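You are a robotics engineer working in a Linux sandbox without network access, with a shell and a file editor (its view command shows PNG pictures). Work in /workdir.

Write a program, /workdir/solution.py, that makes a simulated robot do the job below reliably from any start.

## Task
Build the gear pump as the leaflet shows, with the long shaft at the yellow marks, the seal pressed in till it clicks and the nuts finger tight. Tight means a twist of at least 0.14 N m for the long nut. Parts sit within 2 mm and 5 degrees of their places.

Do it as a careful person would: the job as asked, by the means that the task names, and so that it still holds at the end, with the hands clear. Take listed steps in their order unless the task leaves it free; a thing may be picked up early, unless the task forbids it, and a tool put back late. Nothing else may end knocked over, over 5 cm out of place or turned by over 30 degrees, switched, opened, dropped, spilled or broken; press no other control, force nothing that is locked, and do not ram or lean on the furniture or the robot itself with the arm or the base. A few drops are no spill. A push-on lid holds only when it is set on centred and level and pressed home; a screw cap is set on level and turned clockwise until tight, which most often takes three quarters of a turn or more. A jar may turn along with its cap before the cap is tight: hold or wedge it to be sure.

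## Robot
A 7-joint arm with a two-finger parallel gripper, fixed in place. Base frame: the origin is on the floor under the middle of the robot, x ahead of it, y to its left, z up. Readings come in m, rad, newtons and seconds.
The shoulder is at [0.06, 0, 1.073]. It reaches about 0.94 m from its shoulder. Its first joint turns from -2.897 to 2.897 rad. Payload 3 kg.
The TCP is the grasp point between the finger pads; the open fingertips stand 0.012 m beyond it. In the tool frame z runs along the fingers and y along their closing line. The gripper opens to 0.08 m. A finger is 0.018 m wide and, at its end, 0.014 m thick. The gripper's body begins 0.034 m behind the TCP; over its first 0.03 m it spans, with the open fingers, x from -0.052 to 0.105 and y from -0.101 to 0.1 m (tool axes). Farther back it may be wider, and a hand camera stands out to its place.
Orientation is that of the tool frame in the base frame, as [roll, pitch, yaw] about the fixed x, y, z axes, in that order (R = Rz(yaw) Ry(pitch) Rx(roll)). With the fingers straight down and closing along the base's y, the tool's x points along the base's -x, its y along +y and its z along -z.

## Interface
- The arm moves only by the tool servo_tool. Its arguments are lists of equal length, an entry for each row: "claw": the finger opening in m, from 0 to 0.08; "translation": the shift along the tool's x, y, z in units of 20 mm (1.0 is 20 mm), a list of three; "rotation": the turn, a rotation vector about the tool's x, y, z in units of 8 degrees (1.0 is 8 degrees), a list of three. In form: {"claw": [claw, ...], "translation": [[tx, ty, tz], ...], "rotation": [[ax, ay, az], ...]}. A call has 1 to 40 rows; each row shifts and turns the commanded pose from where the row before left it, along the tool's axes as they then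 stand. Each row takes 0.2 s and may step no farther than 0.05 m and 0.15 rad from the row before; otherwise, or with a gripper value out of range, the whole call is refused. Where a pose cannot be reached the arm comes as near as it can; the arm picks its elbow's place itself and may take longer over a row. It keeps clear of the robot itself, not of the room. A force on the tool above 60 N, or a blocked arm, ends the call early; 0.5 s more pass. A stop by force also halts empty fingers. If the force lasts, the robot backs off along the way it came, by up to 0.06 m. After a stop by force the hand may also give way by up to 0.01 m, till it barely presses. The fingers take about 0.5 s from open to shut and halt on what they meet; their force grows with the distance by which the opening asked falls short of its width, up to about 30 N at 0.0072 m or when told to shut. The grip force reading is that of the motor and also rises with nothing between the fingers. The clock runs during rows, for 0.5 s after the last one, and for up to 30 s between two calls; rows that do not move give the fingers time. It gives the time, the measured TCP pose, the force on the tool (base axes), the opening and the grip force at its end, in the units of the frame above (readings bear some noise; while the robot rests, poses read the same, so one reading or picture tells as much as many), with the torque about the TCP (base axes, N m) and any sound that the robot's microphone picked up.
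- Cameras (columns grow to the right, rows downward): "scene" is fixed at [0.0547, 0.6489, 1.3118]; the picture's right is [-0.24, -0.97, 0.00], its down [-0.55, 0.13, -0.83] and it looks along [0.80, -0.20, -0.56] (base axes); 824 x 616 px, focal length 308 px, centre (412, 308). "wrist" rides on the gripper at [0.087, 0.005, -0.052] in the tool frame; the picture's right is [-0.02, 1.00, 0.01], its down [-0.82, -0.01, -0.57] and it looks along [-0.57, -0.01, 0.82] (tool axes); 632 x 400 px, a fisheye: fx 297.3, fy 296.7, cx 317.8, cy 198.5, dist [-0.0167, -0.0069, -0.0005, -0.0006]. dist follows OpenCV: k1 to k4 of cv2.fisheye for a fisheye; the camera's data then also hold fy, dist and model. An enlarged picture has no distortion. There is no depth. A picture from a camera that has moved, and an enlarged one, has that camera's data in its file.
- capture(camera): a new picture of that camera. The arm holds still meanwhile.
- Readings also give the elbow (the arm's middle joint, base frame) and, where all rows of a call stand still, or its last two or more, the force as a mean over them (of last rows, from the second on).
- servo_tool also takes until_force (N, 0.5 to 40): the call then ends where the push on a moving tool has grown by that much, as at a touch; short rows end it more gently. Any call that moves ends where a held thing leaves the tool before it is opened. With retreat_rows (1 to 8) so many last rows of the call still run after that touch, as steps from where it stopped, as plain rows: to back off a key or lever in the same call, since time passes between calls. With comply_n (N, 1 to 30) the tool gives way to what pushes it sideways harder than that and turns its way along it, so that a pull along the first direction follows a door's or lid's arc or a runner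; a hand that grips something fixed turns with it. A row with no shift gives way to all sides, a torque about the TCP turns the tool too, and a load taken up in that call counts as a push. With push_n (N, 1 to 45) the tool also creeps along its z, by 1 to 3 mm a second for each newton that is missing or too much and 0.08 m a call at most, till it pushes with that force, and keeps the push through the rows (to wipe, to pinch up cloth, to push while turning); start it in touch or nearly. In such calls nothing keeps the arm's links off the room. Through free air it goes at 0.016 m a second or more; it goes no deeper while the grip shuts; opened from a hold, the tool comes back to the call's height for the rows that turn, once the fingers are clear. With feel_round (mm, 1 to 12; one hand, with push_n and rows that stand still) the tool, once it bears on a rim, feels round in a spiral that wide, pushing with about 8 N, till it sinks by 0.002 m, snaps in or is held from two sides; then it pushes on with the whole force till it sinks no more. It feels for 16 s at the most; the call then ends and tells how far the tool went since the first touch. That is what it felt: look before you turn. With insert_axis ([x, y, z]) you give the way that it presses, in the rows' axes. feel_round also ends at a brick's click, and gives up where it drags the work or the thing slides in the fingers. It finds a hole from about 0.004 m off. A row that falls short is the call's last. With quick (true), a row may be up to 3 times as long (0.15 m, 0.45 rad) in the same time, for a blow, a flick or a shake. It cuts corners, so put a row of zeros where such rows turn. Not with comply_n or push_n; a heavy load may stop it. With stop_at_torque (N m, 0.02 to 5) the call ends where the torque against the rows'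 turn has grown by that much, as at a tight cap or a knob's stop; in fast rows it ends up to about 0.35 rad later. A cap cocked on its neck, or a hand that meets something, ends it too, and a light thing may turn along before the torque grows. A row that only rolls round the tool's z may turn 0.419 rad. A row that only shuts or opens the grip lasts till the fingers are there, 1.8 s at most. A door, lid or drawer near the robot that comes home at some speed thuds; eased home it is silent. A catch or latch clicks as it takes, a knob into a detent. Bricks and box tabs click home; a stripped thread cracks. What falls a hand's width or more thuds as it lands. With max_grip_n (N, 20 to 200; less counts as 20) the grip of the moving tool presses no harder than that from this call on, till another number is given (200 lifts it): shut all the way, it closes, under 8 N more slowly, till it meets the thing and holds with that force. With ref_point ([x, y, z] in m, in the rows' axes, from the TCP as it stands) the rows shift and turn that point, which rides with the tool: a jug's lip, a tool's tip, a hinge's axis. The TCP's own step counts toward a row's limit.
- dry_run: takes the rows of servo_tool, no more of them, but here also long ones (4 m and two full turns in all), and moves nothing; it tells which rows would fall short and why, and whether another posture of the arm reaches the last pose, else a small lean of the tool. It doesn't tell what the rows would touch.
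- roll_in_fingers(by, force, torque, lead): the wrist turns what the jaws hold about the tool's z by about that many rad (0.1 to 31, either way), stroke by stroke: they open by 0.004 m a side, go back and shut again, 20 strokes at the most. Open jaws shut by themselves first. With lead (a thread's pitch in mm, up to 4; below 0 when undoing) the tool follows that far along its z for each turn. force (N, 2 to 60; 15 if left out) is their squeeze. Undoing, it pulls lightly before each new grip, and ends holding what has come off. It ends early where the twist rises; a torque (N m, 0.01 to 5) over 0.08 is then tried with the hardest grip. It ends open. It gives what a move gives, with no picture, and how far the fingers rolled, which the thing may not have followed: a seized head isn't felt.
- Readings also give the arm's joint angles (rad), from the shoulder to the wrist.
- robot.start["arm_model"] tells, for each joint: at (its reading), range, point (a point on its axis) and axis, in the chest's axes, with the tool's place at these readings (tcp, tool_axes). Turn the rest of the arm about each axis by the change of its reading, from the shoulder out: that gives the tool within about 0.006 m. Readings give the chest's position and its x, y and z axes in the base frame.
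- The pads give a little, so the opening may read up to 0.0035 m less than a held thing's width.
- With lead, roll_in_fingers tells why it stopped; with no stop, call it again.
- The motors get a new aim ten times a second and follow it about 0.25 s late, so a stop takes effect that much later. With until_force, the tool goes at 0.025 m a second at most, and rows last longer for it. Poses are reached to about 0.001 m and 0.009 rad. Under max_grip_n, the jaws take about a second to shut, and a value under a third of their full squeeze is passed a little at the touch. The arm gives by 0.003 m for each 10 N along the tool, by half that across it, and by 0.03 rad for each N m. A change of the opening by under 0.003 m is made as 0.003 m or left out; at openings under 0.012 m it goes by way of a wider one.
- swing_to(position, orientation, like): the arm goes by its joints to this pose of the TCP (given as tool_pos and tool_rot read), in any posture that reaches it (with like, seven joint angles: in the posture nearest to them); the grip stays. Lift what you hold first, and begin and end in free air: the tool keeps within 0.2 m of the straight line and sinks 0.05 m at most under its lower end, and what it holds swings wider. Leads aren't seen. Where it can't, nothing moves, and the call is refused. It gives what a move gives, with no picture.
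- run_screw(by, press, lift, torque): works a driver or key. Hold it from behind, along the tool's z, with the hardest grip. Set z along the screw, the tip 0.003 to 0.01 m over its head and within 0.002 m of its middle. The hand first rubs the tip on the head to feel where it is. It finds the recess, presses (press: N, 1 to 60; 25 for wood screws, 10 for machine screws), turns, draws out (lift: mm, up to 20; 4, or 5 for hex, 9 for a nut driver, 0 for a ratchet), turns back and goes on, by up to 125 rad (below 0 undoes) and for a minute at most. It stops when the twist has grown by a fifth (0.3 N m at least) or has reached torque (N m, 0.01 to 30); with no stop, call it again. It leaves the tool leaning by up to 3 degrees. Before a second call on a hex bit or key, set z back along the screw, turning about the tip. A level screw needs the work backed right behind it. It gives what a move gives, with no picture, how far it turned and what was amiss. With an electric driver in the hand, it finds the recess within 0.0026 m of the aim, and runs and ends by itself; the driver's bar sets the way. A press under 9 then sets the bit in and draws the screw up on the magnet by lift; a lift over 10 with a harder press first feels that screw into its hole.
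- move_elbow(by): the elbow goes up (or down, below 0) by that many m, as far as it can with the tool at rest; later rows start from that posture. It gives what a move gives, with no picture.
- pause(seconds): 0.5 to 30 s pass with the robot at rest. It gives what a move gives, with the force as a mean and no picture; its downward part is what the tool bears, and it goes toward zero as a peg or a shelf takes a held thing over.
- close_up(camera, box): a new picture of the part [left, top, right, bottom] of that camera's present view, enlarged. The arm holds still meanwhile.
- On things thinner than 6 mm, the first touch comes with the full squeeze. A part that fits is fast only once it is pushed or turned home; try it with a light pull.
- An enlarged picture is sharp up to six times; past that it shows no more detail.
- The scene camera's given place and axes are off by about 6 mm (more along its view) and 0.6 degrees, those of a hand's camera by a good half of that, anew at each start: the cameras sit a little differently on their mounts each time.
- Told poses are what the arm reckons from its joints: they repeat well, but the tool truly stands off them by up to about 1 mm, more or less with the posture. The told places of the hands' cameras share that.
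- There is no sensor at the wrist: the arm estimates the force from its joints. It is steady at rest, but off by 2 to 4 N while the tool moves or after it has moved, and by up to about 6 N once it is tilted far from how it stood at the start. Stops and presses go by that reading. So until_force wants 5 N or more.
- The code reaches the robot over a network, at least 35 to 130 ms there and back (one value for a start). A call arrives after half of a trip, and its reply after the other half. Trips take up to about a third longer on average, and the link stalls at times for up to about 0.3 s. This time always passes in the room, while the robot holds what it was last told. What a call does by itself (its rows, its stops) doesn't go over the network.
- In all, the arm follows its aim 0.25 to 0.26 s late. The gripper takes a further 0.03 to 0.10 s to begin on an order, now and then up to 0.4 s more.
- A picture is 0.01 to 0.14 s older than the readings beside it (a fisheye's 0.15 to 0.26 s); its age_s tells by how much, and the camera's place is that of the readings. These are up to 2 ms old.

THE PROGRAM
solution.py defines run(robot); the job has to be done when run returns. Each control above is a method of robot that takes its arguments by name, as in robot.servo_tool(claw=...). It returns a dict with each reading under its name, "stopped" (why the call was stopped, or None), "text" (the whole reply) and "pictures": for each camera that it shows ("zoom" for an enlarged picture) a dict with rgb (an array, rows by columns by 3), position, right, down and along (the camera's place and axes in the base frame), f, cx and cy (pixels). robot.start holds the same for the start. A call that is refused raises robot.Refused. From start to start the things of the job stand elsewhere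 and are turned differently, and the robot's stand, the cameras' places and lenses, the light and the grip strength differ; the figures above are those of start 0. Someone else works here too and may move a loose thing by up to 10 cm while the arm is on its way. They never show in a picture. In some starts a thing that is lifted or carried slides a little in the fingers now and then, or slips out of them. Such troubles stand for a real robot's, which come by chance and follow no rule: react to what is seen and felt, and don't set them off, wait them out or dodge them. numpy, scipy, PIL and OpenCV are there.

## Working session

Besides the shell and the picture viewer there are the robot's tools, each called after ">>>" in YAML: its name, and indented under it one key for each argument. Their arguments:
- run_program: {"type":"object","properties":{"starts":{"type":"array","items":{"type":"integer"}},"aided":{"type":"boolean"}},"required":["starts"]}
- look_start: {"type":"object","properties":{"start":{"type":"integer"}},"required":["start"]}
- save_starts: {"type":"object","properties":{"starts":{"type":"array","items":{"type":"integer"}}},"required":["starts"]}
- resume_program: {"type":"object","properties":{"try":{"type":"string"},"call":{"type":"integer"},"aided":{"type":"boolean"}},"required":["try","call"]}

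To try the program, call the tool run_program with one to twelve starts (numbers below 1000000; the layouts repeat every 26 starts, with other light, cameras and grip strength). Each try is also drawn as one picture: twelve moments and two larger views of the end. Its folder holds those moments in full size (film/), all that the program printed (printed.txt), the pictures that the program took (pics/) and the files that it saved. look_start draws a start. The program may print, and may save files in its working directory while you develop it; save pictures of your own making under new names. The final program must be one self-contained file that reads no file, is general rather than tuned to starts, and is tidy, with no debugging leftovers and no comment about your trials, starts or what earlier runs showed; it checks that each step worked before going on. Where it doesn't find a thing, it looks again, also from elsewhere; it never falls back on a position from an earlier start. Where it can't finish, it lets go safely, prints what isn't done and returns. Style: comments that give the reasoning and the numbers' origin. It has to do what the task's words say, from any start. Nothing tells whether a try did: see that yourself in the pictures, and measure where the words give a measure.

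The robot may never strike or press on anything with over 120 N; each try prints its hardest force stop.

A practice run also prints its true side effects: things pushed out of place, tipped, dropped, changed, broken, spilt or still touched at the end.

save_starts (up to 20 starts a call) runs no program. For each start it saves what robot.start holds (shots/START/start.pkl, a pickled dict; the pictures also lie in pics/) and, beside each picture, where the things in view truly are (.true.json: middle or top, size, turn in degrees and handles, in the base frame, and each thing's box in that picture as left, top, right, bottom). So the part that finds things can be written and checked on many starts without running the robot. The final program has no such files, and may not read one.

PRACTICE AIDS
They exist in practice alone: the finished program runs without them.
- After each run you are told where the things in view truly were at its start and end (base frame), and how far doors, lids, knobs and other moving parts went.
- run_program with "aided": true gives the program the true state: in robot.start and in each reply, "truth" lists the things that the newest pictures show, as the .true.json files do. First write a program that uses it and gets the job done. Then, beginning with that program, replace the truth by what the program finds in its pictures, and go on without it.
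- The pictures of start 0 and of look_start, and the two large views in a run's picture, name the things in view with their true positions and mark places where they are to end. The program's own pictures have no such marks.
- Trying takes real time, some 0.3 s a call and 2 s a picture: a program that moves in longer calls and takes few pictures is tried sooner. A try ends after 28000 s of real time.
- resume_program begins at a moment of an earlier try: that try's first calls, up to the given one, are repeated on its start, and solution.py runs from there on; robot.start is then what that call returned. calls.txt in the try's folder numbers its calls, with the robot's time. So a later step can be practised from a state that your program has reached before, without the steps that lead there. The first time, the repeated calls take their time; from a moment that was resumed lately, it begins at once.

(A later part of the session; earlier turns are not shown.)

View /workdir/tmp/a.png

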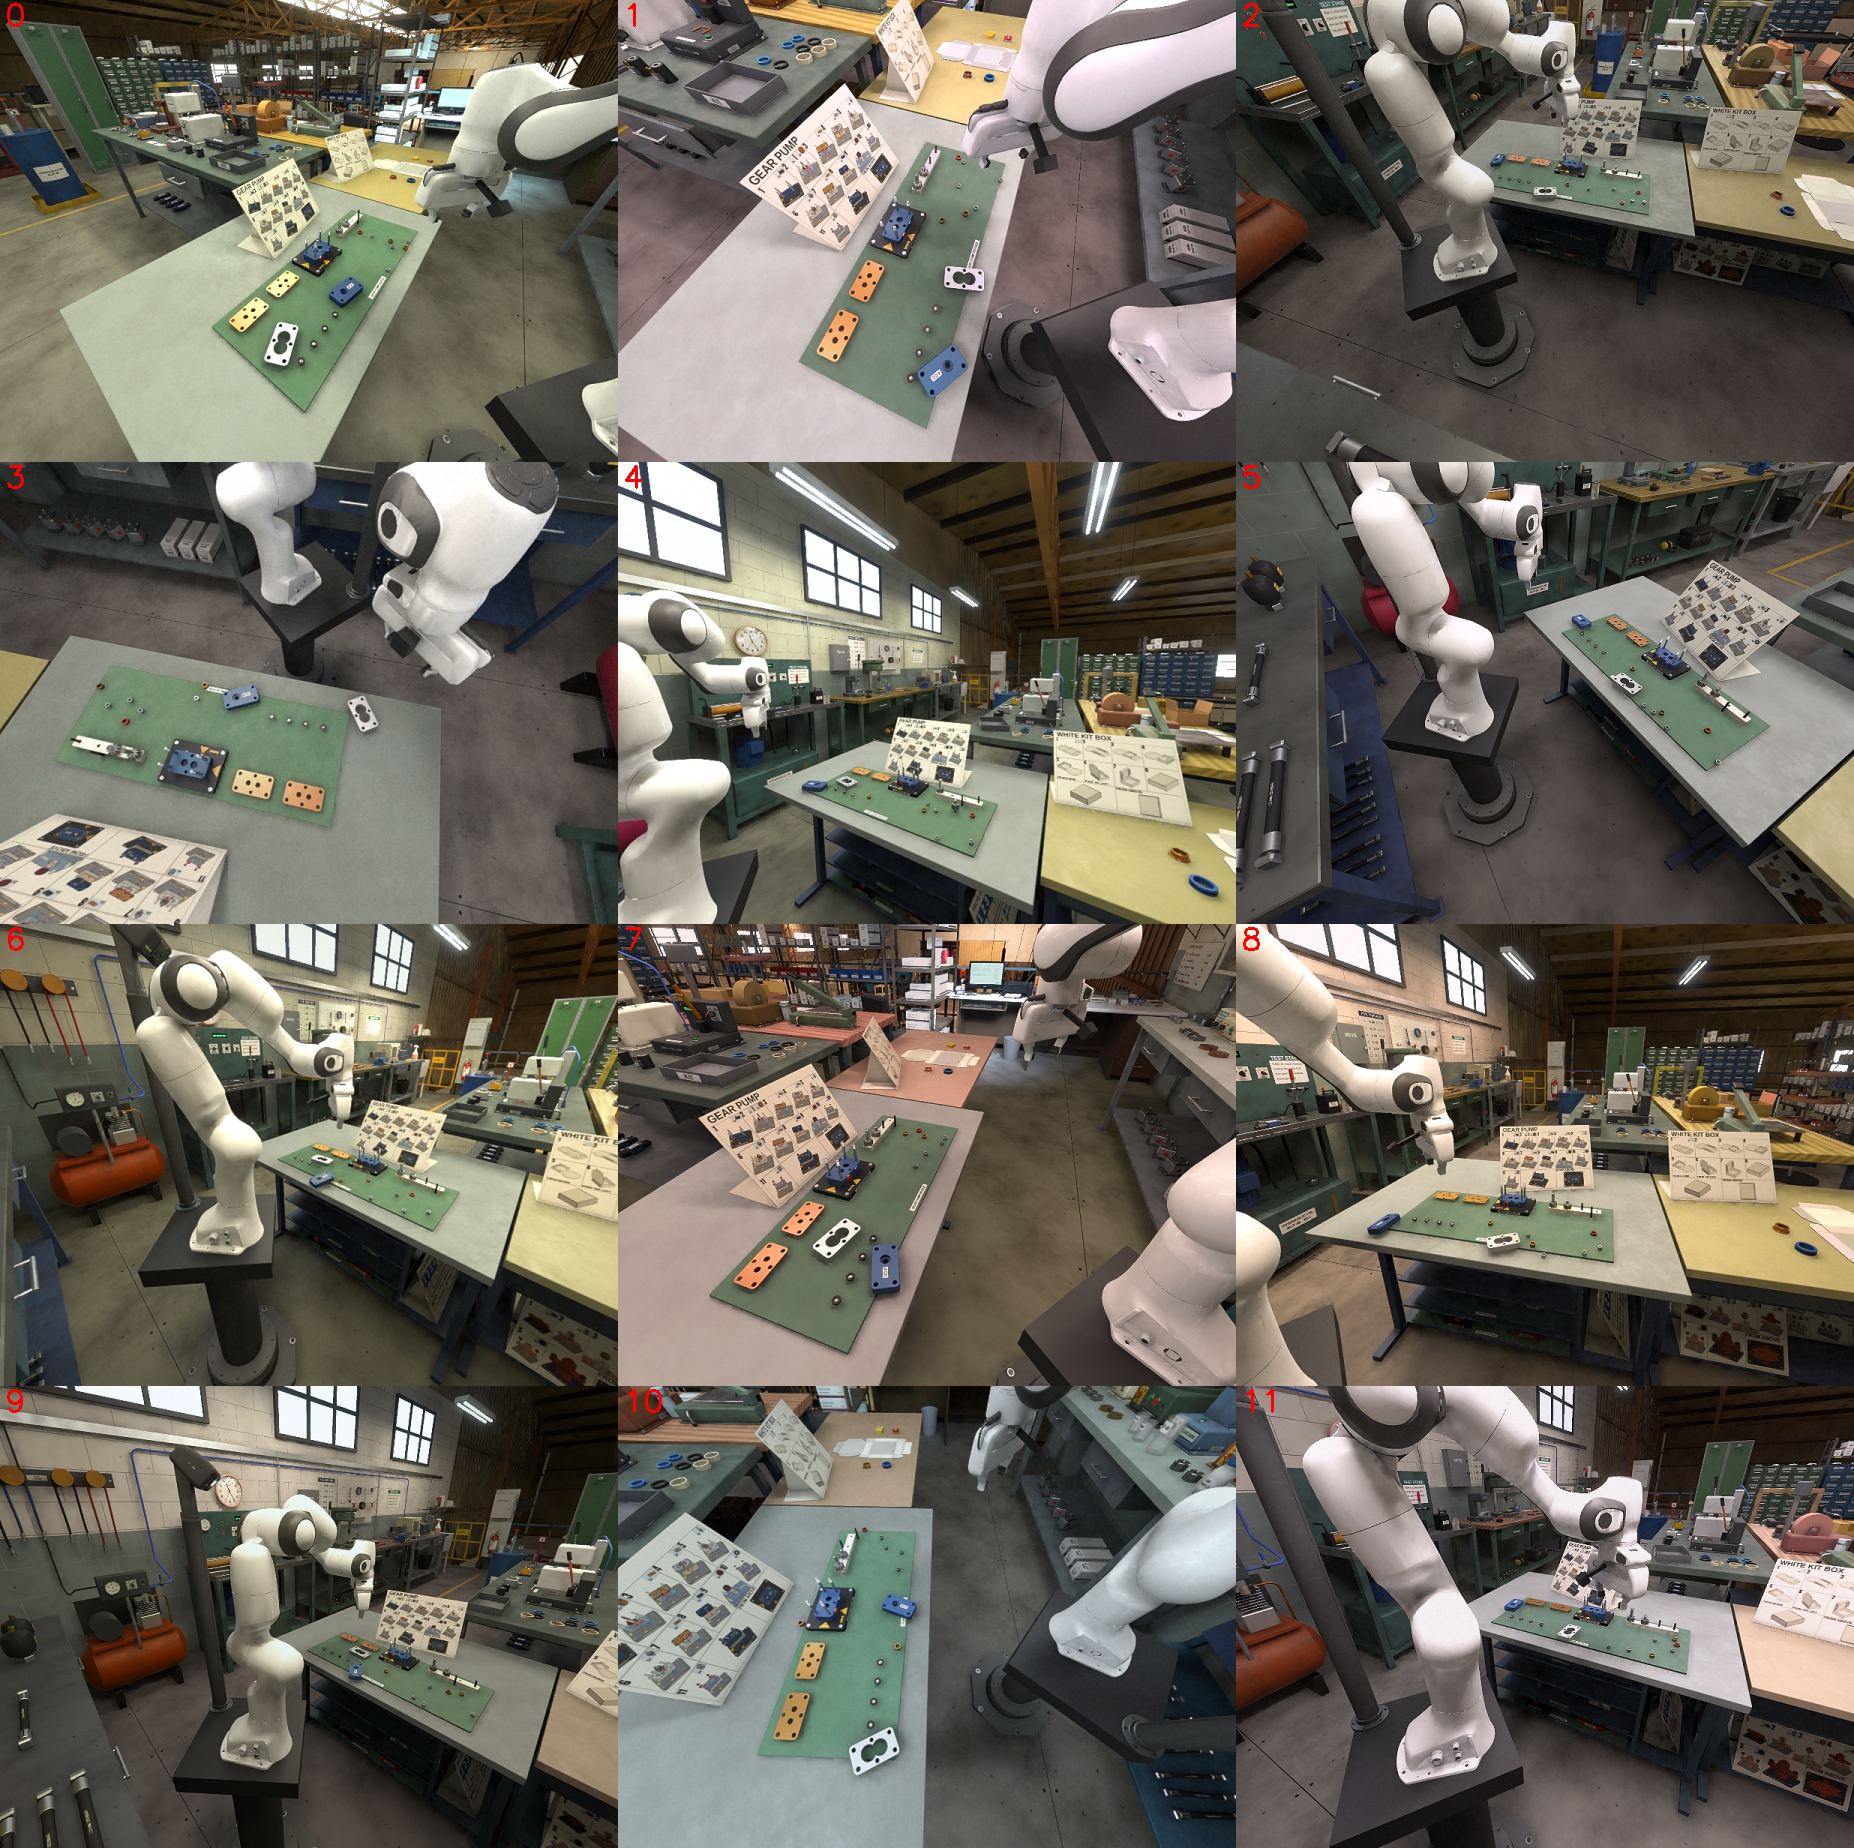

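```bash
cd /workdir; cat > tmp/lay.py <<'E'
import pickle,json,numpy as np
for s in list(range(28))+[52]:
    d=pickle.load(open(f'/workdir/shots/{s}/start.pkl','rb'))
    T={}
    for c in ('scene','wrist'):
        for t in json.load(open(f'/workdir/shots/{s}/pics/000_{c}.true.json'))['things']:
            T[(t['name'],tuple(t['centre']))]=t
    T=list(T.values())
    pl=[t for t in T if t['name']=='side plate']
    dg=[t for t in T if t['name']=='drive gear']
    print('==',s,d['tool_pos'],len(T))
    if len(pl)<2 or not dg: print(T); continue
    pl.sort(key=lambda t:np.linalg.norm(np.array(t['centre'])-dg[0]['centre']))
    u=np.array(pl[0]['centre'][:2])-pl[1]['centre'][:2]; L=np.linalg.norm(u); u/=L
    v=np.array([-u[1],u[0]]); o=np.array(pl[0]['centre'][:2])+u*0.17
    yaw=np.degrees(np.arctan2(u[1],u[0]))
    b=np.array([0.06,0])-o
    print('  yaw %.1f L %.3f o'%(yaw,L),o.round(3),'shoulder in mat',np.round([b@u,b@v],3))
    for t in sorted(T,key=lambda t:t['name']):
        p=np.array(t['centre'][:2])-o
        if s<3 or s>=26: print('   %-17s %7.3f %7.3f'%(t['name'],p@u,p@v),t['size'],t['foot_top_z'],'%.0f'%((t['yaw']-yaw+180)%360-180),t['tilt'],'reach %.2f'%np.hypot(t['centre'][0]-.06,t['centre'][1]), {k:v for k,v in t.items() if k not in ('name','centre','size','yaw','tilt','foot_top_z','box')} or '')
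    r=[np.hypot(t['centre'][0]-.06,t['centre'][1]) for t in T]
    print('  reach %.2f %.2f'%(min(r),max(r)), 'tilts',set(t['tilt'] for t in T))
E
python3 tmp/lay.py
```

```text
== 0 [0.4316, 0.2217, 1.0385] 16
  yaw -50.5 L 0.140 o [0.68  0.486] shoulder in mat [-0.019 -0.788]
   dowel pin           0.300  -0.024 [0.008, 0.008, 0.048] [0.75, 0.798] -150 0 reach 0.83 
   dowel pin           0.341  -0.003 [0.008, 0.008, 0.048] [0.75, 0.798] 142 0 reach 0.86 
   drive gear          0.168  -0.004 [0.032, 0.031, 0.076] [0.752, 0.828] 1 0 reach 0.81 
   gear housing       -0.320  -0.133 [0.104, 0.058, 0.02] [0.75, 0.77] 24 0 reach 0.72 
   idler gear          0.225  -0.003 [0.032, 0.031, 0.054] [0.752, 0.805] 1 0 reach 0.82 
   journal bush        0.254  -0.191 [0.018, 0.018, 0.014] [0.75, 0.763] -25 0 reach 0.66 
   journal bush        0.246  -0.253 [0.018, 0.018, 0.014] [0.75, 0.763] -127 0 reach 0.60 
   long nut            0.092  -0.244 [0.015, 0.013, 0.014] [0.75, 0.764] -165 0 reach 0.55 
   pump front cover   -0.079  -0.177 [0.104, 0.058, 0.022] [0.75, 0.772] -10 0 reach 0.61 
   shaft seal          0.239  -0.065 [0.022, 0.022, 0.01] [0.75, 0.76] -156 0 reach 0.77 
   side plate         -0.170   0.000 [0.104, 0.058, 0.004] [0.758, 0.762] 1 0 reach 0.80 
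   side plate         -0.310   0.000 [0.104, 0.058, 0.004] [0.758, 0.762] 1 0 reach 0.84 
   thick washer       -0.323  -0.195 [0.018, 0.018, 0.004] [0.758, 0.762] 172 0 reach 0.67 
   thick washer       -0.272  -0.195 [0.018, 0.018, 0.004] [0.758, 0.762] -17 0 reach 0.64 
   thick washer       -0.221  -0.194 [0.018, 0.018, 0.004] [0.758, 0.762] -5 0 reach 0.63 
   thick washer       -0.168  -0.193 [0.018, 0.018, 0.004] [0.758, 0.762] 159 0 reach 0.61 
  reach 0.55 0.86 tilts {0}
== 1 [0.4895, 0.2341, 0.9873] 16
  yaw -39.2 L 0.139 o [0.528 0.501] shoulder in mat [-0.046 -0.684]
   dowel pin           0.284  -0.006 [0.008, 0.008, 0.048] [0.74, 0.788] 139 0 reach 0.75 
   dowel pin           0.342  -0.006 [0.008, 0.008, 0.048] [0.74, 0.788] -176 0 reach 0.78 
   drive gear          0.168  -0.006 [0.032, 0.031, 0.076] [0.742, 0.818] 0 0 reach 0.71 
   gear housing       -0.072  -0.240 [0.104, 0.058, 0.02] [0.74, 0.76] 105 0 reach 0.44 
   idler gear          0.226  -0.006 [0.032, 0.031, 0.054] [0.742, 0.795] 0 0 reach 0.73 
   journal bush        0.132  -0.186 [0.018, 0.018, 0.014] [0.74, 0.753] 125 0 reach 0.53 
   journal bush        0.080  -0.124 [0.018, 0.018, 0.014] [0.74, 0.753] 66 0 reach 0.57 
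   long nut            0.163  -0.211 [0.015, 0.013, 0.014] [0.74, 0.754] 126 0 reach 0.52 
   pump front cover   -0.284  -0.256 [0.104, 0.058, 0.022] [0.74, 0.762] 145 0 reach 0.49 
   shaft seal          0.362  -0.091 [0.022, 0.022, 0.01] [0.74, 0.75] 17 0 reach 0.72 
   side plate         -0.170  -0.000 [0.104, 0.058, 0.004] [0.748, 0.752] 0 0 reach 0.69 
   side plate         -0.309  -0.000 [0.104, 0.058, 0.004] [0.748, 0.752] 0 0 reach 0.73 
   thick washer       -0.325  -0.196 [0.018, 0.018, 0.004] [0.748, 0.752] -16 0 reach 0.56 
   thick washer       -0.274  -0.195 [0.018, 0.018, 0.004] [0.748, 0.752] 7 0 reach 0.54 
   thick washer       -0.222  -0.194 [0.018, 0.018, 0.004] [0.748, 0.752] 176 0 reach 0.52 
   thick washer       -0.169  -0.196 [0.018, 0.018, 0.004] [0.748, 0.752] 165 0 reach 0.50 
  reach 0.44 0.78 tilts {0}
== 2 [0.4857, 0.2146, 1.0793] 16
  yaw -41.7 L 0.135 o [0.642 0.354] shoulder in mat [-0.199 -0.651]
   dowel pin           0.270  -0.003 [0.008, 0.008, 0.047] [0.747, 0.793] -78 0 reach 0.80 
   dowel pin           0.326  -0.002 [0.008, 0.008, 0.047] [0.747, 0.793] 58 0 reach 0.83 
   drive gear          0.158  -0.003 [0.031, 0.03, 0.074] [0.749, 0.823] 1 0 reach 0.74 
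   gear housing       -0.069  -0.245 [0.101, 0.056, 0.019] [0.747, 0.766] 18 0 reach 0.43 
   idler gear          0.214  -0.003 [0.031, 0.03, 0.052] [0.749, 0.801] 1 0 reach 0.77 
   journal bush        0.274  -0.215 [0.017, 0.017, 0.013] [0.747, 0.76] -165 0 reach 0.64 
   journal bush        0.013  -0.153 [0.017, 0.017, 0.013] [0.747, 0.76] -8 0 reach 0.54 
   long nut            0.115  -0.160 [0.015, 0.013, 0.014] [0.747, 0.76] -144 0 reach 0.58 
   pump front cover   -0.395  -0.047 [0.101, 0.056, 0.021] [0.739, 0.773] 96 12 reach 0.64 
   shaft seal          0.338  -0.116 [0.021, 0.021, 0.01] [0.747, 0.757] -146 0 reach 0.76 
   side plate         -0.170   0.000 [0.101, 0.056, 0.004] [0.755, 0.758] 1 0 reach 0.65 
   side plate         -0.305   0.000 [0.101, 0.056, 0.004] [0.755, 0.758] 1 0 reach 0.66 
   thick washer       -0.319  -0.189 [0.017, 0.017, 0.004] [0.755, 0.758] 168 0 reach 0.48 
   thick washer       -0.268  -0.189 [0.017, 0.017, 0.004] [0.755, 0.758] 16 0 reach 0.47 
   thick washer       -0.219  -0.190 [0.017, 0.017, 0.004] [0.755, 0.758] -170 0 reach 0.46 
   thick washer       -0.167  -0.189 [0.017, 0.017, 0.004] [0.755, 0.758] -0 0 reach 0.46 
  reach 0.43 0.83 tilts {0, 12}
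== 3 [0.0968, 0.5446, 1.0461] 16
  yaw -48.1 L 0.130 o [0.599 0.4  ] shoulder in mat [-0.061 -0.668]
  reach 0.45 0.76 tilts {0}
== 4 [0.1392, 0.4589, 1.0698] 16
  yaw -51.5 L 0.138 o [0.728 0.386] shoulder in mat [-0.114 -0.763]
  reach 0.57 0.83 tilts {0}
== 5 [0.1719, 0.4634, 1.0136] 16
  yaw -49.5 L 0.135 o [0.731 0.397] shoulder in mat [-0.134 -0.768]
  reach 0.56 0.89 tilts {0, 7}
== 6 [0.4002, 0.2166, 1.0423] 16
  yaw -47.7 L 0.134 o [0.608 0.395] shoulder in mat [-0.076 -0.672]
  reach 0.41 0.75 tilts {0, 7}
== 7 [0.509, -0.1211, 1.1029] 16
  yaw -50.9 L 0.136 o [0.735 0.362] shoulder in mat [-0.144 -0.752]
  reach 0.51 0.86 tilts {0}
== 8 [0.4509, 0.2592, 1.0079] 16
  yaw -51.8 L 0.131 o [0.757 0.329] shoulder in mat [-0.172 -0.752]
  reach 0.55 0.86 tilts {0, 10}
== 9 [0.3729, 0.4176, 1.0464] 16
  yaw -41.5 L 0.139 o [0.604 0.547] shoulder in mat [-0.045 -0.771]
  reach 0.52 0.85 tilts {0}
== 10 [0.4566, -0.0324, 1.0435] 16
  yaw -52.1 L 0.137 o [0.689 0.43 ] shoulder in mat [-0.047 -0.761]
  reach 0.53 0.84 tilts {0}
== 11 [0.4842, 0.0286, 1.0285] 16
  yaw -52.1 L 0.138 o [0.709 0.412] shoulder in mat [-0.074 -0.765]
  reach 0.56 0.86 tilts {0}
== 12 [0.4985, 0.1924, 1.0097] 16
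  yaw -50.3 L 0.131 o [0.689 0.276] shoulder in mat [-0.19 -0.66]
  reach 0.48 0.83 tilts {0}
== 13 [0.151, 0.5024, 1.079] 16
  yaw -43.0 L 0.139 o [0.564 0.466] shoulder in mat [-0.051 -0.685]
  reach 0.48 0.79 tilts {0}
== 14 [0.4795, -0.0933, 1.0531] 16
  yaw -50.8 L 0.133 o [0.726 0.328] shoulder in mat [-0.167 -0.724]
  reach 0.48 0.87 tilts {0, 7}
== 15 [0.4279, 0.1114, 1.0081] 16
  yaw -41.2 L 0.129 o [0.62  0.387] shoulder in mat [-0.166 -0.66 ]
  reach 0.48 0.80 tilts {0}
== 16 [0.4082, 0.3506, 1.0002] 16
  yaw -39.3 L 0.136 o [0.549 0.491] shoulder in mat [-0.067 -0.69 ]
  reach 0.47 0.79 tilts {0}
== 17 [0.4154, 0.2502, 1.0078] 16
  yaw -88.3 L 0.136 o [ 0.764 -0.144] shoulder in mat [-0.165 -0.699]
  reach 0.46 0.85 tilts {0}
== 18 [0.2303, 0.4118, 1.0275] 16
  yaw -40.2 L 0.136 o [0.654 0.431] shoulder in mat [-0.175 -0.713]
  reach 0.46 0.85 tilts {0, 7}
== 19 [0.4347, 0.2167, 1.0415] 16
  yaw -49.0 L 0.131 o [0.623 0.372] shoulder in mat [-0.089 -0.669]
  reach 0.44 0.79 tilts {0, 6}
== 20 [0.2247, 0.5074, 1.0061] 16
  yaw -45.0 L 0.137 o [0.654 0.366] shoulder in mat [-0.162 -0.679]
  reach 0.46 0.83 tilts {0, 30, 15}
== 21 [0.3499, 0.3361, 1.0854] 16
  yaw -48.7 L 0.133 o [0.656 0.425] shoulder in mat [-0.075 -0.729]
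  reach 0.51 0.82 tilts {0}
== 22 [0.3924, 0.2856, 1.0771] 16
  yaw -50.2 L 0.139 o [0.697 0.27 ] shoulder in mat [-0.199 -0.662]
  reach 0.42 0.86 tilts {0}
== 23 [0.3596, 0.4289, 1.0566] 16
  yaw -45.3 L 0.134 o [0.577 0.452] shoulder in mat [-0.042 -0.685]
  reach 0.49 0.78 tilts {0}
== 24 [0.1457, 0.4819, 1.0616] 16
  yaw -47.5 L 0.130 o [0.588 0.429] shoulder in mat [-0.041 -0.679]
  reach 0.42 0.77 tilts {0, 90, 6}
== 25 [0.3411, 0.3265, 1.0881] 16
  yaw -46.2 L 0.134 o [0.615 0.37 ] shoulder in mat [-0.117 -0.657]
  reach 0.44 0.78 tilts {0, 10, 7}
== 26 [0.1047, 0.4718, 1.0065] 16
  yaw -50.5 L 0.140 o [0.68  0.486] shoulder in mat [-0.019 -0.788]
   dowel pin           0.300  -0.024 [0.008, 0.008, 0.048] [0.75, 0.798] -150 0 reach 0.83 
   drive gear          0.168  -0.004 [0.032, 0.031, 0.076] [0.752, 0.828] 1 0 reach 0.81 
   gear housing       -0.320  -0.133 [0.104, 0.058, 0.02] [0.75, 0.77] 24 0 reach 0.72 
   idler gear          0.226  -0.004 [0.032, 0.031, 0.054] [0.752, 0.805] 1 0 reach 0.82 
   journal bush        0.255  -0.192 [0.018, 0.018, 0.014] [0.75, 0.763] -25 0 reach 0.66 
   journal bush        0.246  -0.253 [0.018, 0.018, 0.014] [0.75, 0.763] -127 0 reach 0.60 
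   long nut            0.092  -0.244 [0.015, 0.013, 0.014] [0.75, 0.764] -166 0 reach 0.55 
   long nut            0.222  -0.212 [0.015, 0.013, 0.014] [0.75, 0.764] 5 0 reach 0.62 
   pump front cover   -0.079  -0.177 [0.104, 0.058, 0.022] [0.75, 0.772] -10 0 reach 0.61 
   shaft seal          0.239  -0.065 [0.022, 0.022, 0.01] [0.75, 0.76] -156 0 reach 0.77 
   side plate         -0.170   0.000 [0.104, 0.058, 0.004] [0.758, 0.762] 1 0 reach 0.80 
   side plate         -0.310   0.000 [0.104, 0.058, 0.004] [0.758, 0.762] 1 0 reach 0.84 
   thick washer       -0.323  -0.195 [0.018, 0.018, 0.004] [0.758, 0.762] 172 0 reach 0.67 
   thick washer       -0.272  -0.195 [0.018, 0.018, 0.004] [0.758, 0.762] -17 0 reach 0.64 
   thick washer       -0.220  -0.193 [0.018, 0.018, 0.004] [0.758, 0.762] -5 0 reach 0.63 
   thick washer       -0.168  -0.193 [0.018, 0.018, 0.004] [0.758, 0.762] 159 0 reach 0.61 
  reach 0.55 0.84 tilts {0}
== 27 [0.4448, 0.1429, 1.0263] 16
  yaw -39.2 L 0.139 o [0.528 0.501] shoulder in mat [-0.046 -0.684]
   dowel pin           0.284  -0.006 [0.008, 0.008, 0.048] [0.74, 0.788] 139 0 reach 0.75 
   dowel pin           0.342  -0.006 [0.008, 0.008, 0.048] [0.74, 0.788] -176 0 reach 0.78 
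   drive gear          0.168  -0.006 [0.032, 0.031, 0.076] [0.742, 0.818] 0 0 reach 0.71 
   gear housing       -0.072  -0.240 [0.104, 0.058, 0.02] [0.74, 0.76] 105 0 reach 0.44 
   idler gear          0.226  -0.006 [0.032, 0.031, 0.054] [0.742, 0.795] 0 0 reach 0.73 
   journal bush        0.132  -0.186 [0.018, 0.018, 0.014] [0.74, 0.753] 125 0 reach 0.53 
   journal bush        0.080  -0.124 [0.018, 0.018, 0.014] [0.74, 0.753] 66 0 reach 0.57 
   long nut            0.163  -0.211 [0.015, 0.013, 0.014] [0.74, 0.754] 126 0 reach 0.52 
   pump front cover   -0.284  -0.256 [0.104, 0.058, 0.022] [0.74, 0.762] 145 0 reach 0.49 
   shaft seal          0.362  -0.091 [0.022, 0.022, 0.01] [0.74, 0.75] 17 0 reach 0.72 
   side plate         -0.170  -0.000 [0.104, 0.058, 0.004] [0.748, 0.752] 0 0 reach 0.69 
   side plate         -0.309  -0.000 [0.104, 0.058, 0.004] [0.748, 0.752] 0 0 reach 0.73 
   thick washer       -0.325  -0.196 [0.018, 0.018, 0.004] [0.748, 0.752] -16 0 reach 0.56 
   thick washer       -0.274  -0.195 [0.018, 0.018, 0.004] [0.748, 0.752] 7 0 reach 0.54 
   thick washer       -0.222  -0.194 [0.018, 0.018, 0.004] [0.748, 0.752] 176 0 reach 0.52 
   thick washer       -0.169  -0.196 [0.018, 0.018, 0.004] [0.748, 0.752] 165 0 reach 0.50 
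  reach 0.44 0.78 tilts {0}
== 52 [0.3978, 0.1587, 1.0964] 16
  yaw -50.5 L 0.140 o [0.68  0.486] shoulder in mat [-0.019 -0.788]
   dowel pin           0.300  -0.024 [0.008, 0.008, 0.048] [0.75, 0.798] -150 0 reach 0.83 
   dowel pin           0.342  -0.003 [0.008, 0.008, 0.048] [0.75, 0.798] 142 0 reach 0.86 
   drive gear          0.168  -0.004 [0.032, 0.031, 0.076] [0.752, 0.828] 1 0 reach 0.81 
   gear housing       -0.320  -0.133 [0.104, 0.058, 0.02] [0.75, 0.77] 24 0 reach 0.72 
   idler gear          0.226  -0.004 [0.032, 0.031, 0.054] [0.752, 0.805] 1 0 reach 0.82 
   journal bush        0.255  -0.192 [0.018, 0.018, 0.014] [0.75, 0.763] -25 0 reach 0.66 
   journal bush        0.246  -0.253 [0.018, 0.018, 0.014] [0.75, 0.763] -127 0 reach 0.60 
   long nut            0.092  -0.244 [0.015, 0.013, 0.014] [0.75, 0.764] -166 0 reach 0.55 
   pump front cover   -0.079  -0.177 [0.104, 0.058, 0.022] [0.75, 0.772] -10 0 reach 0.61 
   shaft seal          0.239  -0.065 [0.022, 0.022, 0.01] [0.75, 0.76] -156 0 reach 0.77 
   side plate         -0.170   0.000 [0.104, 0.058, 0.004] [0.758, 0.762] 1 0 reach 0.80 
   side plate         -0.310   0.000 [0.104, 0.058, 0.004] [0.758, 0.762] 1 0 reach 0.84 
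   thick washer       -0.323  -0.195 [0.018, 0.018, 0.004] [0.758, 0.762] 172 0 reach 0.67 
   thick washer       -0.272  -0.195 [0.018, 0.018, 0.004] [0.758, 0.762] -17 0 reach 0.64 
   thick washer       -0.220  -0.193 [0.018, 0.018, 0.004] [0.758, 0.762] -5 0 reach 0.63 
   thick washer       -0.168  -0.193 [0.018, 0.018, 0.004] [0.758, 0.762] 159 0 reach 0.61 
  reach 0.55 0.86 tilts {0}
```

```bash
cd /workdir; cat > tmp/lay2.py <<'E'
import pickle,json,numpy as np
for s in list(range(26)):
    T={}
    for c in ('scene','wrist'):
        for t in json.load(open(f'/workdir/shots/{s}/pics/000_{c}.true.json'))['things']:
            T[(t['name'],tuple(t['centre']))]=t
    T=list(T.values())
    pl=[t for t in T if t['name']=='side plate']
    dg=[t for t in T if t['name']=='drive gear']
    pl.sort(key=lambda t:np.linalg.norm(np.array(t['centre'])-dg[0]['centre']))
    u=np.array(pl[0]['centre'][:2])-pl[1]['centre'][:2]; L=np.linalg.norm(u); 
    u=np.array(dg[0]['centre'][:2])-pl[1]['centre'][:2]; L2=np.linalg.norm(u); u/=L2
    v=np.array([-u[1],u[0]]); o=(np.array(pl[0]['centre'][:2])+dg[0]['centre'][:2])/2
    yaw=np.degrees(np.arctan2(u[1],u[0]))
    out='%2d L2 %.3f %s z%.3f|'%(s,L2,pl[0]['size'][0],pl[0]['foot_top_z'][0]-.008)
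    for t in sorted(T,key=lambda t:t['name']):
        p=np.array(t['centre'][:2])-o
        if t['name'] in('thick washer','side plate','drive gear','idler gear') and t['tilt']==0: continue
        out+=' %s(%d,%d%s%s)'%(t['name'].split()[-1][:3],p@u*1000,p@v*1000,',y%.0f'%((t['yaw']-yaw+180)%360-180) if t['size'][0]>.05 else '', ' TILT%d %s'%(t['tilt'],t['foot_top_z']) if t['tilt'] else '')
    print(out)
E
python3 tmp/lay2.py
```

```text
 0 L2 0.478 0.104 z0.750| pin(301,-19) pin(342,1) hou(-317,-133,y24) bus(256,-187) bus(249,-248) nut(94,-241) cov(-76,-176,y-10) sea(240,-61)
 1 L2 0.477 0.104 z0.740| pin(284,0) pin(343,1) hou(-68,-238,y106) bus(134,-181) bus(83,-119) nut(166,-205) cov(-279,-256,y146) sea(363,-82)
 2 L2 0.464 0.101 z0.747| pin(276,0) pin(332,1) hou(-61,-243,y18) bus(281,-211) bus(19,-151) nut(121,-157) cov(-388,-47,y96 TILT12 [0.739, 0.773]) sea(344,-111)
 3 L2 0.447 0.097 z0.754| pin(252,18) pin(321,1) hou(-400,-248,y-55) bus(64,-230) bus(363,-159) nut(71,-186) cov(-52,-218,y-150) sea(240,-78)
 4 L2 0.471 0.103 z0.753| pin(277,-22) hou(-271,-128,y-9) bus(-92,-166) bus(163,-134) nut(155,-89) nut(205,-113) cov(-374,-226,y-161) sea(337,-70)
 5 L2 0.464 0.101 z0.750| pin(275,-20) pin(332,1) hou(26,-226,y7) bus(183,-208) bus(-28,-147) nut(131,-239) cov(-391,-139,y174 TILT7 [0.742, 0.776]) sea(305,-132)
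 6 L2 0.459 0.1 z0.755| pin(273,0) pin(321,-20) hou(-183,-124,y-171) bus(79,-125) bus(-6,-210) nut(158,-235) cov(-66,-263,y75 TILT7 [0.747, 0.781]) sea(259,-99)
 7 L2 0.466 0.101 z0.755| pin(277,0) pin(327,-23) hou(-191,-115,y166) bus(289,-151) bus(283,-80) nut(120,-184) cov(-220,-249,y-153) sea(324,-118)
 8 L2 0.449 0.098 z0.742| pin(267,0) pin(303,-18) hou(51,-239,y-149) bus(142,-225) bus(-31,-146) nut(115,-185) cov(-385,-232,y-91 TILT10 [0.735, 0.765]) sea(318,-121)
 9 L2 0.475 0.103 z0.741| pin(270,-19) pin(340,0) hou(-159,-103,y-4) bus(315,-72) bus(16,-146) nut(191,-230) cov(-77,-250,y-56) sea(272,-93)
10 L2 0.466 0.101 z0.751| pin(274,19) pin(344,-21) hou(-363,-210,y117) bus(-114,-231) bus(-48,73) nut(178,-201) cov(18,-222,y-110) sea(394,-37)
11 L2 0.472 0.103 z0.752| pin(281,1) pin(338,1) hou(-29,-203,y85) bus(288,-209) bus(347,-57) nut(138,-226) nut(209,-214) cov(-380,-81,y96) sea(359,-92)
12 L2 0.449 0.098 z0.749| pin(267,0) pin(344,-8) hou(63,-176,y49) bus(-31,-112) bus(271,28) nut(168,-227) cov(-356,-120,y-92) sea(329,-113)
13 L2 0.477 0.104 z0.747| pin(284,0) pin(342,1) hou(37,-212,y156) bus(403,-197) nut(208,-220) nut(271,-241) cov(-275,-254,y161) sea(357,-51)
14 L2 0.456 0.099 z0.747| pin(272,0) pin(311,20) hou(141,-145,y133) bus(348,-83) bus(167,-261) nut(94,-217) cov(-285,-264,y35 TILT7 [0.739, 0.772]) sea(270,-54)
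15 L2 0.441 0.096 z0.752| pin(263,0) pin(324,-17) hou(-170,-100,y-175) bus(196,-209) bus(292,-26) nut(115,-114) cov(-23,-142,y-104) sea(347,-105)
16 L2 0.461 0.1 z0.752| pin(274,0) pin(330,0) hou(-49,-169,y-161) bus(324,-166) bus(17,-219) nut(161,-261) cov(-374,-154,y-165) sea(287,-96)
17 L2 0.465 0.101 z0.754| pin(276,0) pin(333,1) hou(-118,-240,y-175) bus(197,-134) bus(12,-140) nut(41,-153) cov(-330,-248,y-2) sea(314,-107)
18 L2 0.465 0.101 z0.744| pin(276,0) pin(318,-18) hou(-247,-263,y84 TILT7 [0.737, 0.769]) bus(-24,-144) bus(113,-143) nut(87,-201) cov(-365,-109,y90) sea(340,-168)
19 L2 0.446 0.097 z0.750| pin(284,-18) pin(318,18) hou(-392,-130,y-1 TILT6 [0.743, 0.772]) bus(-11,-231) bus(57,-230) nut(128,-164) cov(-79,-230,y44) sea(289,-48)
20 L2 0.467 0.102 z0.748| pin(279,-19) pin(335,0) hou(2,-136,y139) bus(254,-259 TILT30 [0.739, 0.761]) bus(-32,-232) nut(174,-238) cov(-388,-106,y-91 TILT15 [0.74, 0.776]) sea(318,-35)
21 L2 0.454 0.099 z0.751| pin(270,1) pin(325,2) hou(-17,-222,y-145) bus(232,-232) bus(66,-171) nut(164,-189) cov(-262,-125,y5) sea(385,-93)
22 L2 0.475 0.103 z0.747| pin(282,0) pin(332,19) hou(-59,-116,y-178) bus(66,-217) bus(122,-82) nut(121,-210) cov(-281,-253,y-170) sea(375,-123)
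23 L2 0.455 0.099 z0.753| pin(271,0) pin(327,1) hou(-79,-199,y-158) bus(280,-193) bus(351,-3) nut(104,-172) cov(-364,-156,y86) sea(361,-86)
24 L2 0.445 0.097 z0.751| pin(339,4) hou(-13,-148,y108) bus(-105,-230) bus(411,-192) nut(126,-251 TILT90 [0.741, 0.759]) nut(206,-210) cov(-50,-262,y72 TILT6 [0.744, 0.775]) sea(291,-40)
25 L2 0.459 0.1 z0.750| pin(264,21) pin(329,0) hou(82,-258,y-49 TILT7 [0.742, 0.775]) bus(228,-130) bus(106,-149) nut(188,-227) cov(-390,-47,y97 TILT10 [0.742, 0.775]) sea(343,-108)
```

>>> look_start:
  start: 20

```text
t: 0.0
tool_pos: [0.2247, 0.5074, 1.0061]
tool_rot: [3.142, 0.0, -3.141]
contact_force: [0.0, 0.0, 0.0]
moment: [0.0, 0.0, 0.0]
grip_width: 0.0801
gripper_force: 0.0
joint angles: [1.244, 0.033, 0.014, 2.206, 0.0, 0.902, 1.257]
elbow: [0.0889, 0.0882, 1.3859]
chest position: [0.0, 0.0002, 1.073]
chest axes: [[1.0, 0.0001, 0.0], [-0.0001, 1.0, 0.0], [0.0, 0.0, 1.0]]
pictures: runs/003_start20/pics/000_scene.png, runs/003_start20/pics/000_wrist.png
```

View /workdir/runs/003_start20/pics/000_scene.png

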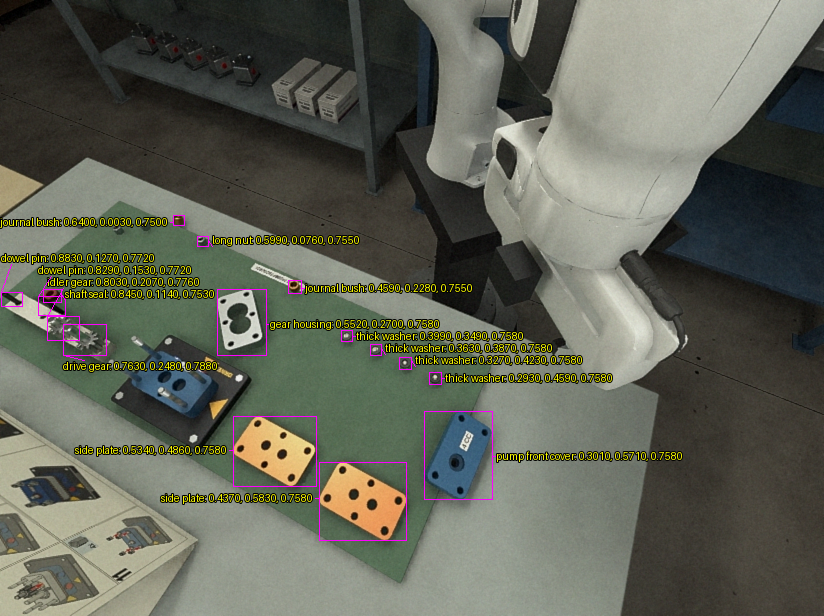

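View /workdir/runs/003_start20/pics/000_wrist.png

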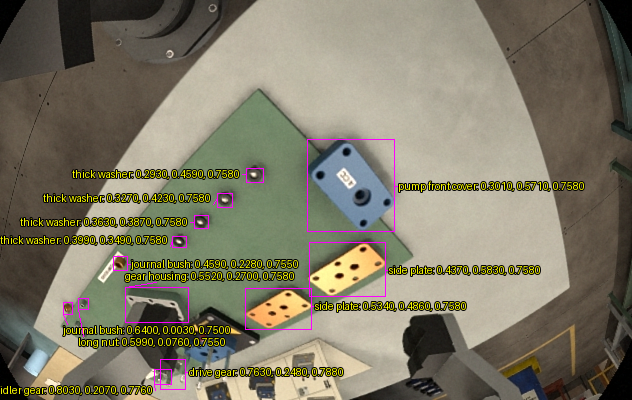

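```bash
cd /workdir; mkdir -p dev; cat > dev/base.py <<'E'
import numpy as np, cv2, pickle, time
from scipy.spatial.transform import Rotation as Rot
def Rm(r): return Rot.from_euler('xyz', r).as_matrix()
def down(yaw):
    c,s=np.cos(yaw),np.sin(yaw)
    return np.array([[c,s,0],[s,-c,0],[0,0,-1.]])
class Arm:
    def __init__(s,robot):
        s.r=robot; s.take(robot.start); s.claw=robot.start['grip_width']
    def take(s,o):
        s.o=o; s.p=np.array(o['tool_pos']); s.R=Rm(o['tool_rot']); return o
    def go(s,p,R=None,claw=None,step=0.04,**kw):
        R=s.R if R is None else R
        if claw is not None: s.claw=claw
        rv=Rot.from_matrix(s.R.T@R).as_rotvec(); d=np.array(p)-s.p
        n=int(max(1,np.ceil(np.linalg.norm(d)/step),np.ceil(np.linalg.norm(rv)/0.14)))
        T=[];Rc=s.R.copy()
        for i in range(n):
            T.append((Rc.T@d/n/0.02).tolist()); Rc=Rc@Rot.from_rotvec(rv/n).as_matrix()
        return s.take(s.r.servo_tool(claw=[min(s.claw,0.08)]*n,translation=T,rotation=[(rv/n/np.radians(8)).tolist()]*n,**kw))
def frame(T):
    pl=[t for t in T if t['name']=='side plate']
    dg=[t for t in T if t['name']=='drive gear']
    pl.sort(key=lambda t:np.linalg.norm(np.array(t['centre'])-dg[0]['centre']))
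    u=np.array(dg[0]['centre'][:2])-pl[1]['centre'][:2]; L2=np.linalg.norm(u); u/=L2
    v=np.array([-u[1],u[0]]); o=(np.array(pl[0]['centre'][:2])+dg[0]['centre'][:2])/2
    M=np.eye(3);M[:2,0]=u;M[:2,1]=v
    return np.r_[o,pl[0]['foot_top_z'][0]-.008],M,np.arctan2(u[1],u[0])
E
cat dev/base.py > solution.py; cat >> solution.py <<'E'
def run(robot):
    a=Arm(robot)
    print(robot.start['truth'])
    T=robot.start['truth']
    if isinstance(T,dict): T=T['things']
    o,M,yaw=frame(T)
    R=down(yaw-np.pi/2)
    t=time.time()
    r=a.go(o+M@[0,-0.0,0.25],R@Rot.from_rotvec([0,-0.5,0]).as_matrix())
    print(time.time()-t,r['text'],r.keys(),r['pictures'].keys())
    t=time.time()
    r=robot.capture(camera='wrist')
    print(time.time()-t,r['text'],r.keys(),r['pictures'].keys())
    for box in ([130,60,500,330],[130,60,320,200],[310,60,500,200],[130,180,320,320],[310,180,500,320]):
        t=time.time()
        r=robot.close_up(camera='wrist',box=box)
        print(time.time()-t,r['text'],{k:(v if k!='rgb' else v.shape) for k,v in r['pictures']['zoom'].items()})
    for uv in ([0,-0.06],[0.2,-0.06],[0.3,-0.06],[-0.17,-0.06],[-0.3,-0.22],[-0.076,-0.23],[0.24,-0.27]):
        r=a.go(o+M@[uv[0],uv[1],0.15],R)
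        print(r['text']); print(r.get('truth'))
        r=robot.close_up(camera='wrist',box=[218,110,418,270])
E
```

```text
(no output)
```

>>> run_program:
  starts: [0]
  aided: true

```text
start 0: the program ran to its end; ended at 19 s after 21 calls; force stops 0; side effects: none; picture: runs/004_start0/film.png
truly, at the start (base frame, m): drive gear middle [0.784, 0.354, 0.79], turned -50.0 degrees; idler gear middle [0.821, 0.31, 0.779], turned -50.0 degrees; journal bush middle [0.694, 0.168, 0.757], turned -76.0 degrees; dowel pin middle [0.853, 0.239, 0.774], turned 159.0 degrees; side plate middle [0.572, 0.617, 0.76], turned -50.0 degrees; journal bush middle [0.642, 0.135, 0.757], turned -178.0 degrees; dowel pin middle [0.895, 0.221, 0.774], turned 91.0 degrees; side plate middle [0.483, 0.725, 0.76], turned -50.0 degrees; gear housing middle [0.374, 0.648, 0.76], turned -27.0 degrees; pump front cover middle [0.493, 0.434, 0.761], turned -61.0 degrees; thick washer middle [0.324, 0.611, 0.76], turned 121.0 degrees; thick washer middle [0.357, 0.572, 0.76], turned -68.0 degrees; thick washer middle [0.39, 0.533, 0.76], turned -56.0 degrees; thick washer middle [0.424, 0.493, 0.76], turned 108.0 degrees; shaft seal middle [0.782, 0.26, 0.755], turned 153.0 degrees; long nut middle [0.55, 0.26, 0.757], turned 144.0 degrees
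truly, at the end (base frame, m): drive gear middle [0.784, 0.354, 0.79], turned -50.0 degrees; idler gear middle [0.821, 0.31, 0.779], turned -50.0 degrees; journal bush middle [0.694, 0.168, 0.757], turned -76.0 degrees; dowel pin middle [0.853, 0.239, 0.774], turned 159.0 degrees; side plate middle [0.572, 0.617, 0.76], turned -50.0 degrees; journal bush middle [0.642, 0.135, 0.757], turned -178.0 degrees; dowel pin middle [0.895, 0.221, 0.774], turned 91.0 degrees; side plate middle [0.483, 0.725, 0.76], turned -50.0 degrees; gear housing middle [0.374, 0.648, 0.76], turned -27.0 degrees; pump front cover middle [0.493, 0.434, 0.761], turned -61.0 degrees; thick washer middle [0.324, 0.611, 0.76], turned 121.0 degrees; thick washer middle [0.357, 0.572, 0.76], turned -68.0 degrees; thick washer middle [0.39, 0.533, 0.76], turned -56.0 degrees; thick washer middle [0.424, 0.493, 0.76], turned 108.0 degrees; shaft seal middle [0.782, 0.26, 0.755], turned 153.0 degrees; long nut middle [0.55, 0.26, 0.757], turned 144.0 degrees
, 0.019, 0.7, -0.469]
elbow: [0.232, 0.043, 1.3479]
joints allow a turn about the tool's z of: [3.142, -3.84]
chest position: [-0.0001, -0.0, 1.073]
chest axes: [[1.0, -0.0001, 0.0], [0.0001, 1.0, 0.0], [0.0, 0.0, 1.0]]
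[{'name': 'drive gear', 'centre': [0.784, 0.354, 0.79], 'size': [0.032, 0.031, 0.076], 'yaw': -50.0, 'tilt': 0, 'foot_top_z': [0.752, 0.828]}, {'name': 'idler gear', 'centre': [0.821, 0.31, 0.779], 'size': [0.032, 0.031, 0.054], 'yaw': -50.0, 'tilt': 0, 'foot_top_z': [0.752, 0.805]}, {'name': 'journal bush', 'centre': [0.694, 0.168, 0.757], 'size': [0.018, 0.018, 0.014], 'yaw': -76.0, 'tilt': 0, 'foot_top_z': [0.75, 0.763]}, {'name': 'dowel pin', 'centre': [0.853, 0.239, 0.774], 'size': [0.008, 0.008, 0.048], 'yaw': 159.0, 'tilt': 0, 'foot_top_z': [0.75, 0.798]}, {'name': 'side plate', 'centre': [0.572, 0.617, 0.76], 'size': [0.104, 0.058, 0.004], 'yaw': -50.0, 'tilt': 0, 'foot_top_z': [0.758, 0.762]}, {'name': 'journal bush', 'centre': [0.642, 0.135, 0.757], 'size': [0.018, 0.018, 0.014], 'yaw': -178.0, 'tilt': 0, 'foot_top_z': [0.75, 0.763]}, {'name': 'dowel pin', 'centre': [0.895, 0.221, 0.774], 'size': [0.008, 0.008, 0.048], 'yaw': 91.0, 'tilt': 0, 'foot_top_z': [0.75, 0.798]}, {'name': 'side plate', 'centre': [0.483, 0.725, 0.76], 'size': [0.104, 0.058, 0.004], 'yaw': -50.0, 'tilt': 0, 'foot_top_z': [0.758, 0.762]}, {'name': 'gear housing', 'centre': [0.374, 0.648, 0.76], 'size': [0.104, 0.058, 0.02], 'yaw': -27.0, 'tilt': 0, 'foot_top_z': [0.75, 0.77]}, {'name': 'pump front cover', 'centre': [0.493, 0.434, 0.761], 'size': [0.104, 0.058, 0.022], 'yaw': -61.0, 'tilt': 0, 'foot_top_z': [0.75, 0.772]}, {'name': 'thick washer', 'centre': [0.324, 0.611, 0.76], 'size': [0.018, 0.018, 0.004], 'yaw': 121.0, 'tilt': 0, 'foot_top_z': [0.758, 0.762]}, {'name': 'thick washer', 'centre': [0.357, 0.572, 0.76], 'size': [0.018, 0.018, 0.004], 'yaw': -68.0, 'tilt': 0, 'foot_top_z': [0.758, 0.762]}, {'name': 'thick washer', 'centre': [0.39, 0.533, 0.76], 'size': [0.018, 0.018, 0.004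], 'yaw': -56.0, 'tilt': 0, 'foot_top_z': [0.758, 0.762]}, {'name': 'thick washer', 'centre': [0.424, 0.493, 0.76], 'size': [0.018, 0.018, 0.004], 'yaw': 108.0, 'tilt': 0, 'foot_top_z': [0.758, 0.762]}, {'name': 'shaft seal', 'centre': [0.782, 0.26, 0.755], 'size': [0.022, 0.022, 0.01], 'yaw': 153.0, 'tilt': 0, 'foot_top_z': [0.75, 0.76]}, {'name': 'long nut', 'centre': [0.55, 0.26, 0.757], 'size': [0.015, 0.013, 0.014], 'yaw': 144.0, 'tilt': 0, 'foot_top_z': [0.75, 0.764]}]
```

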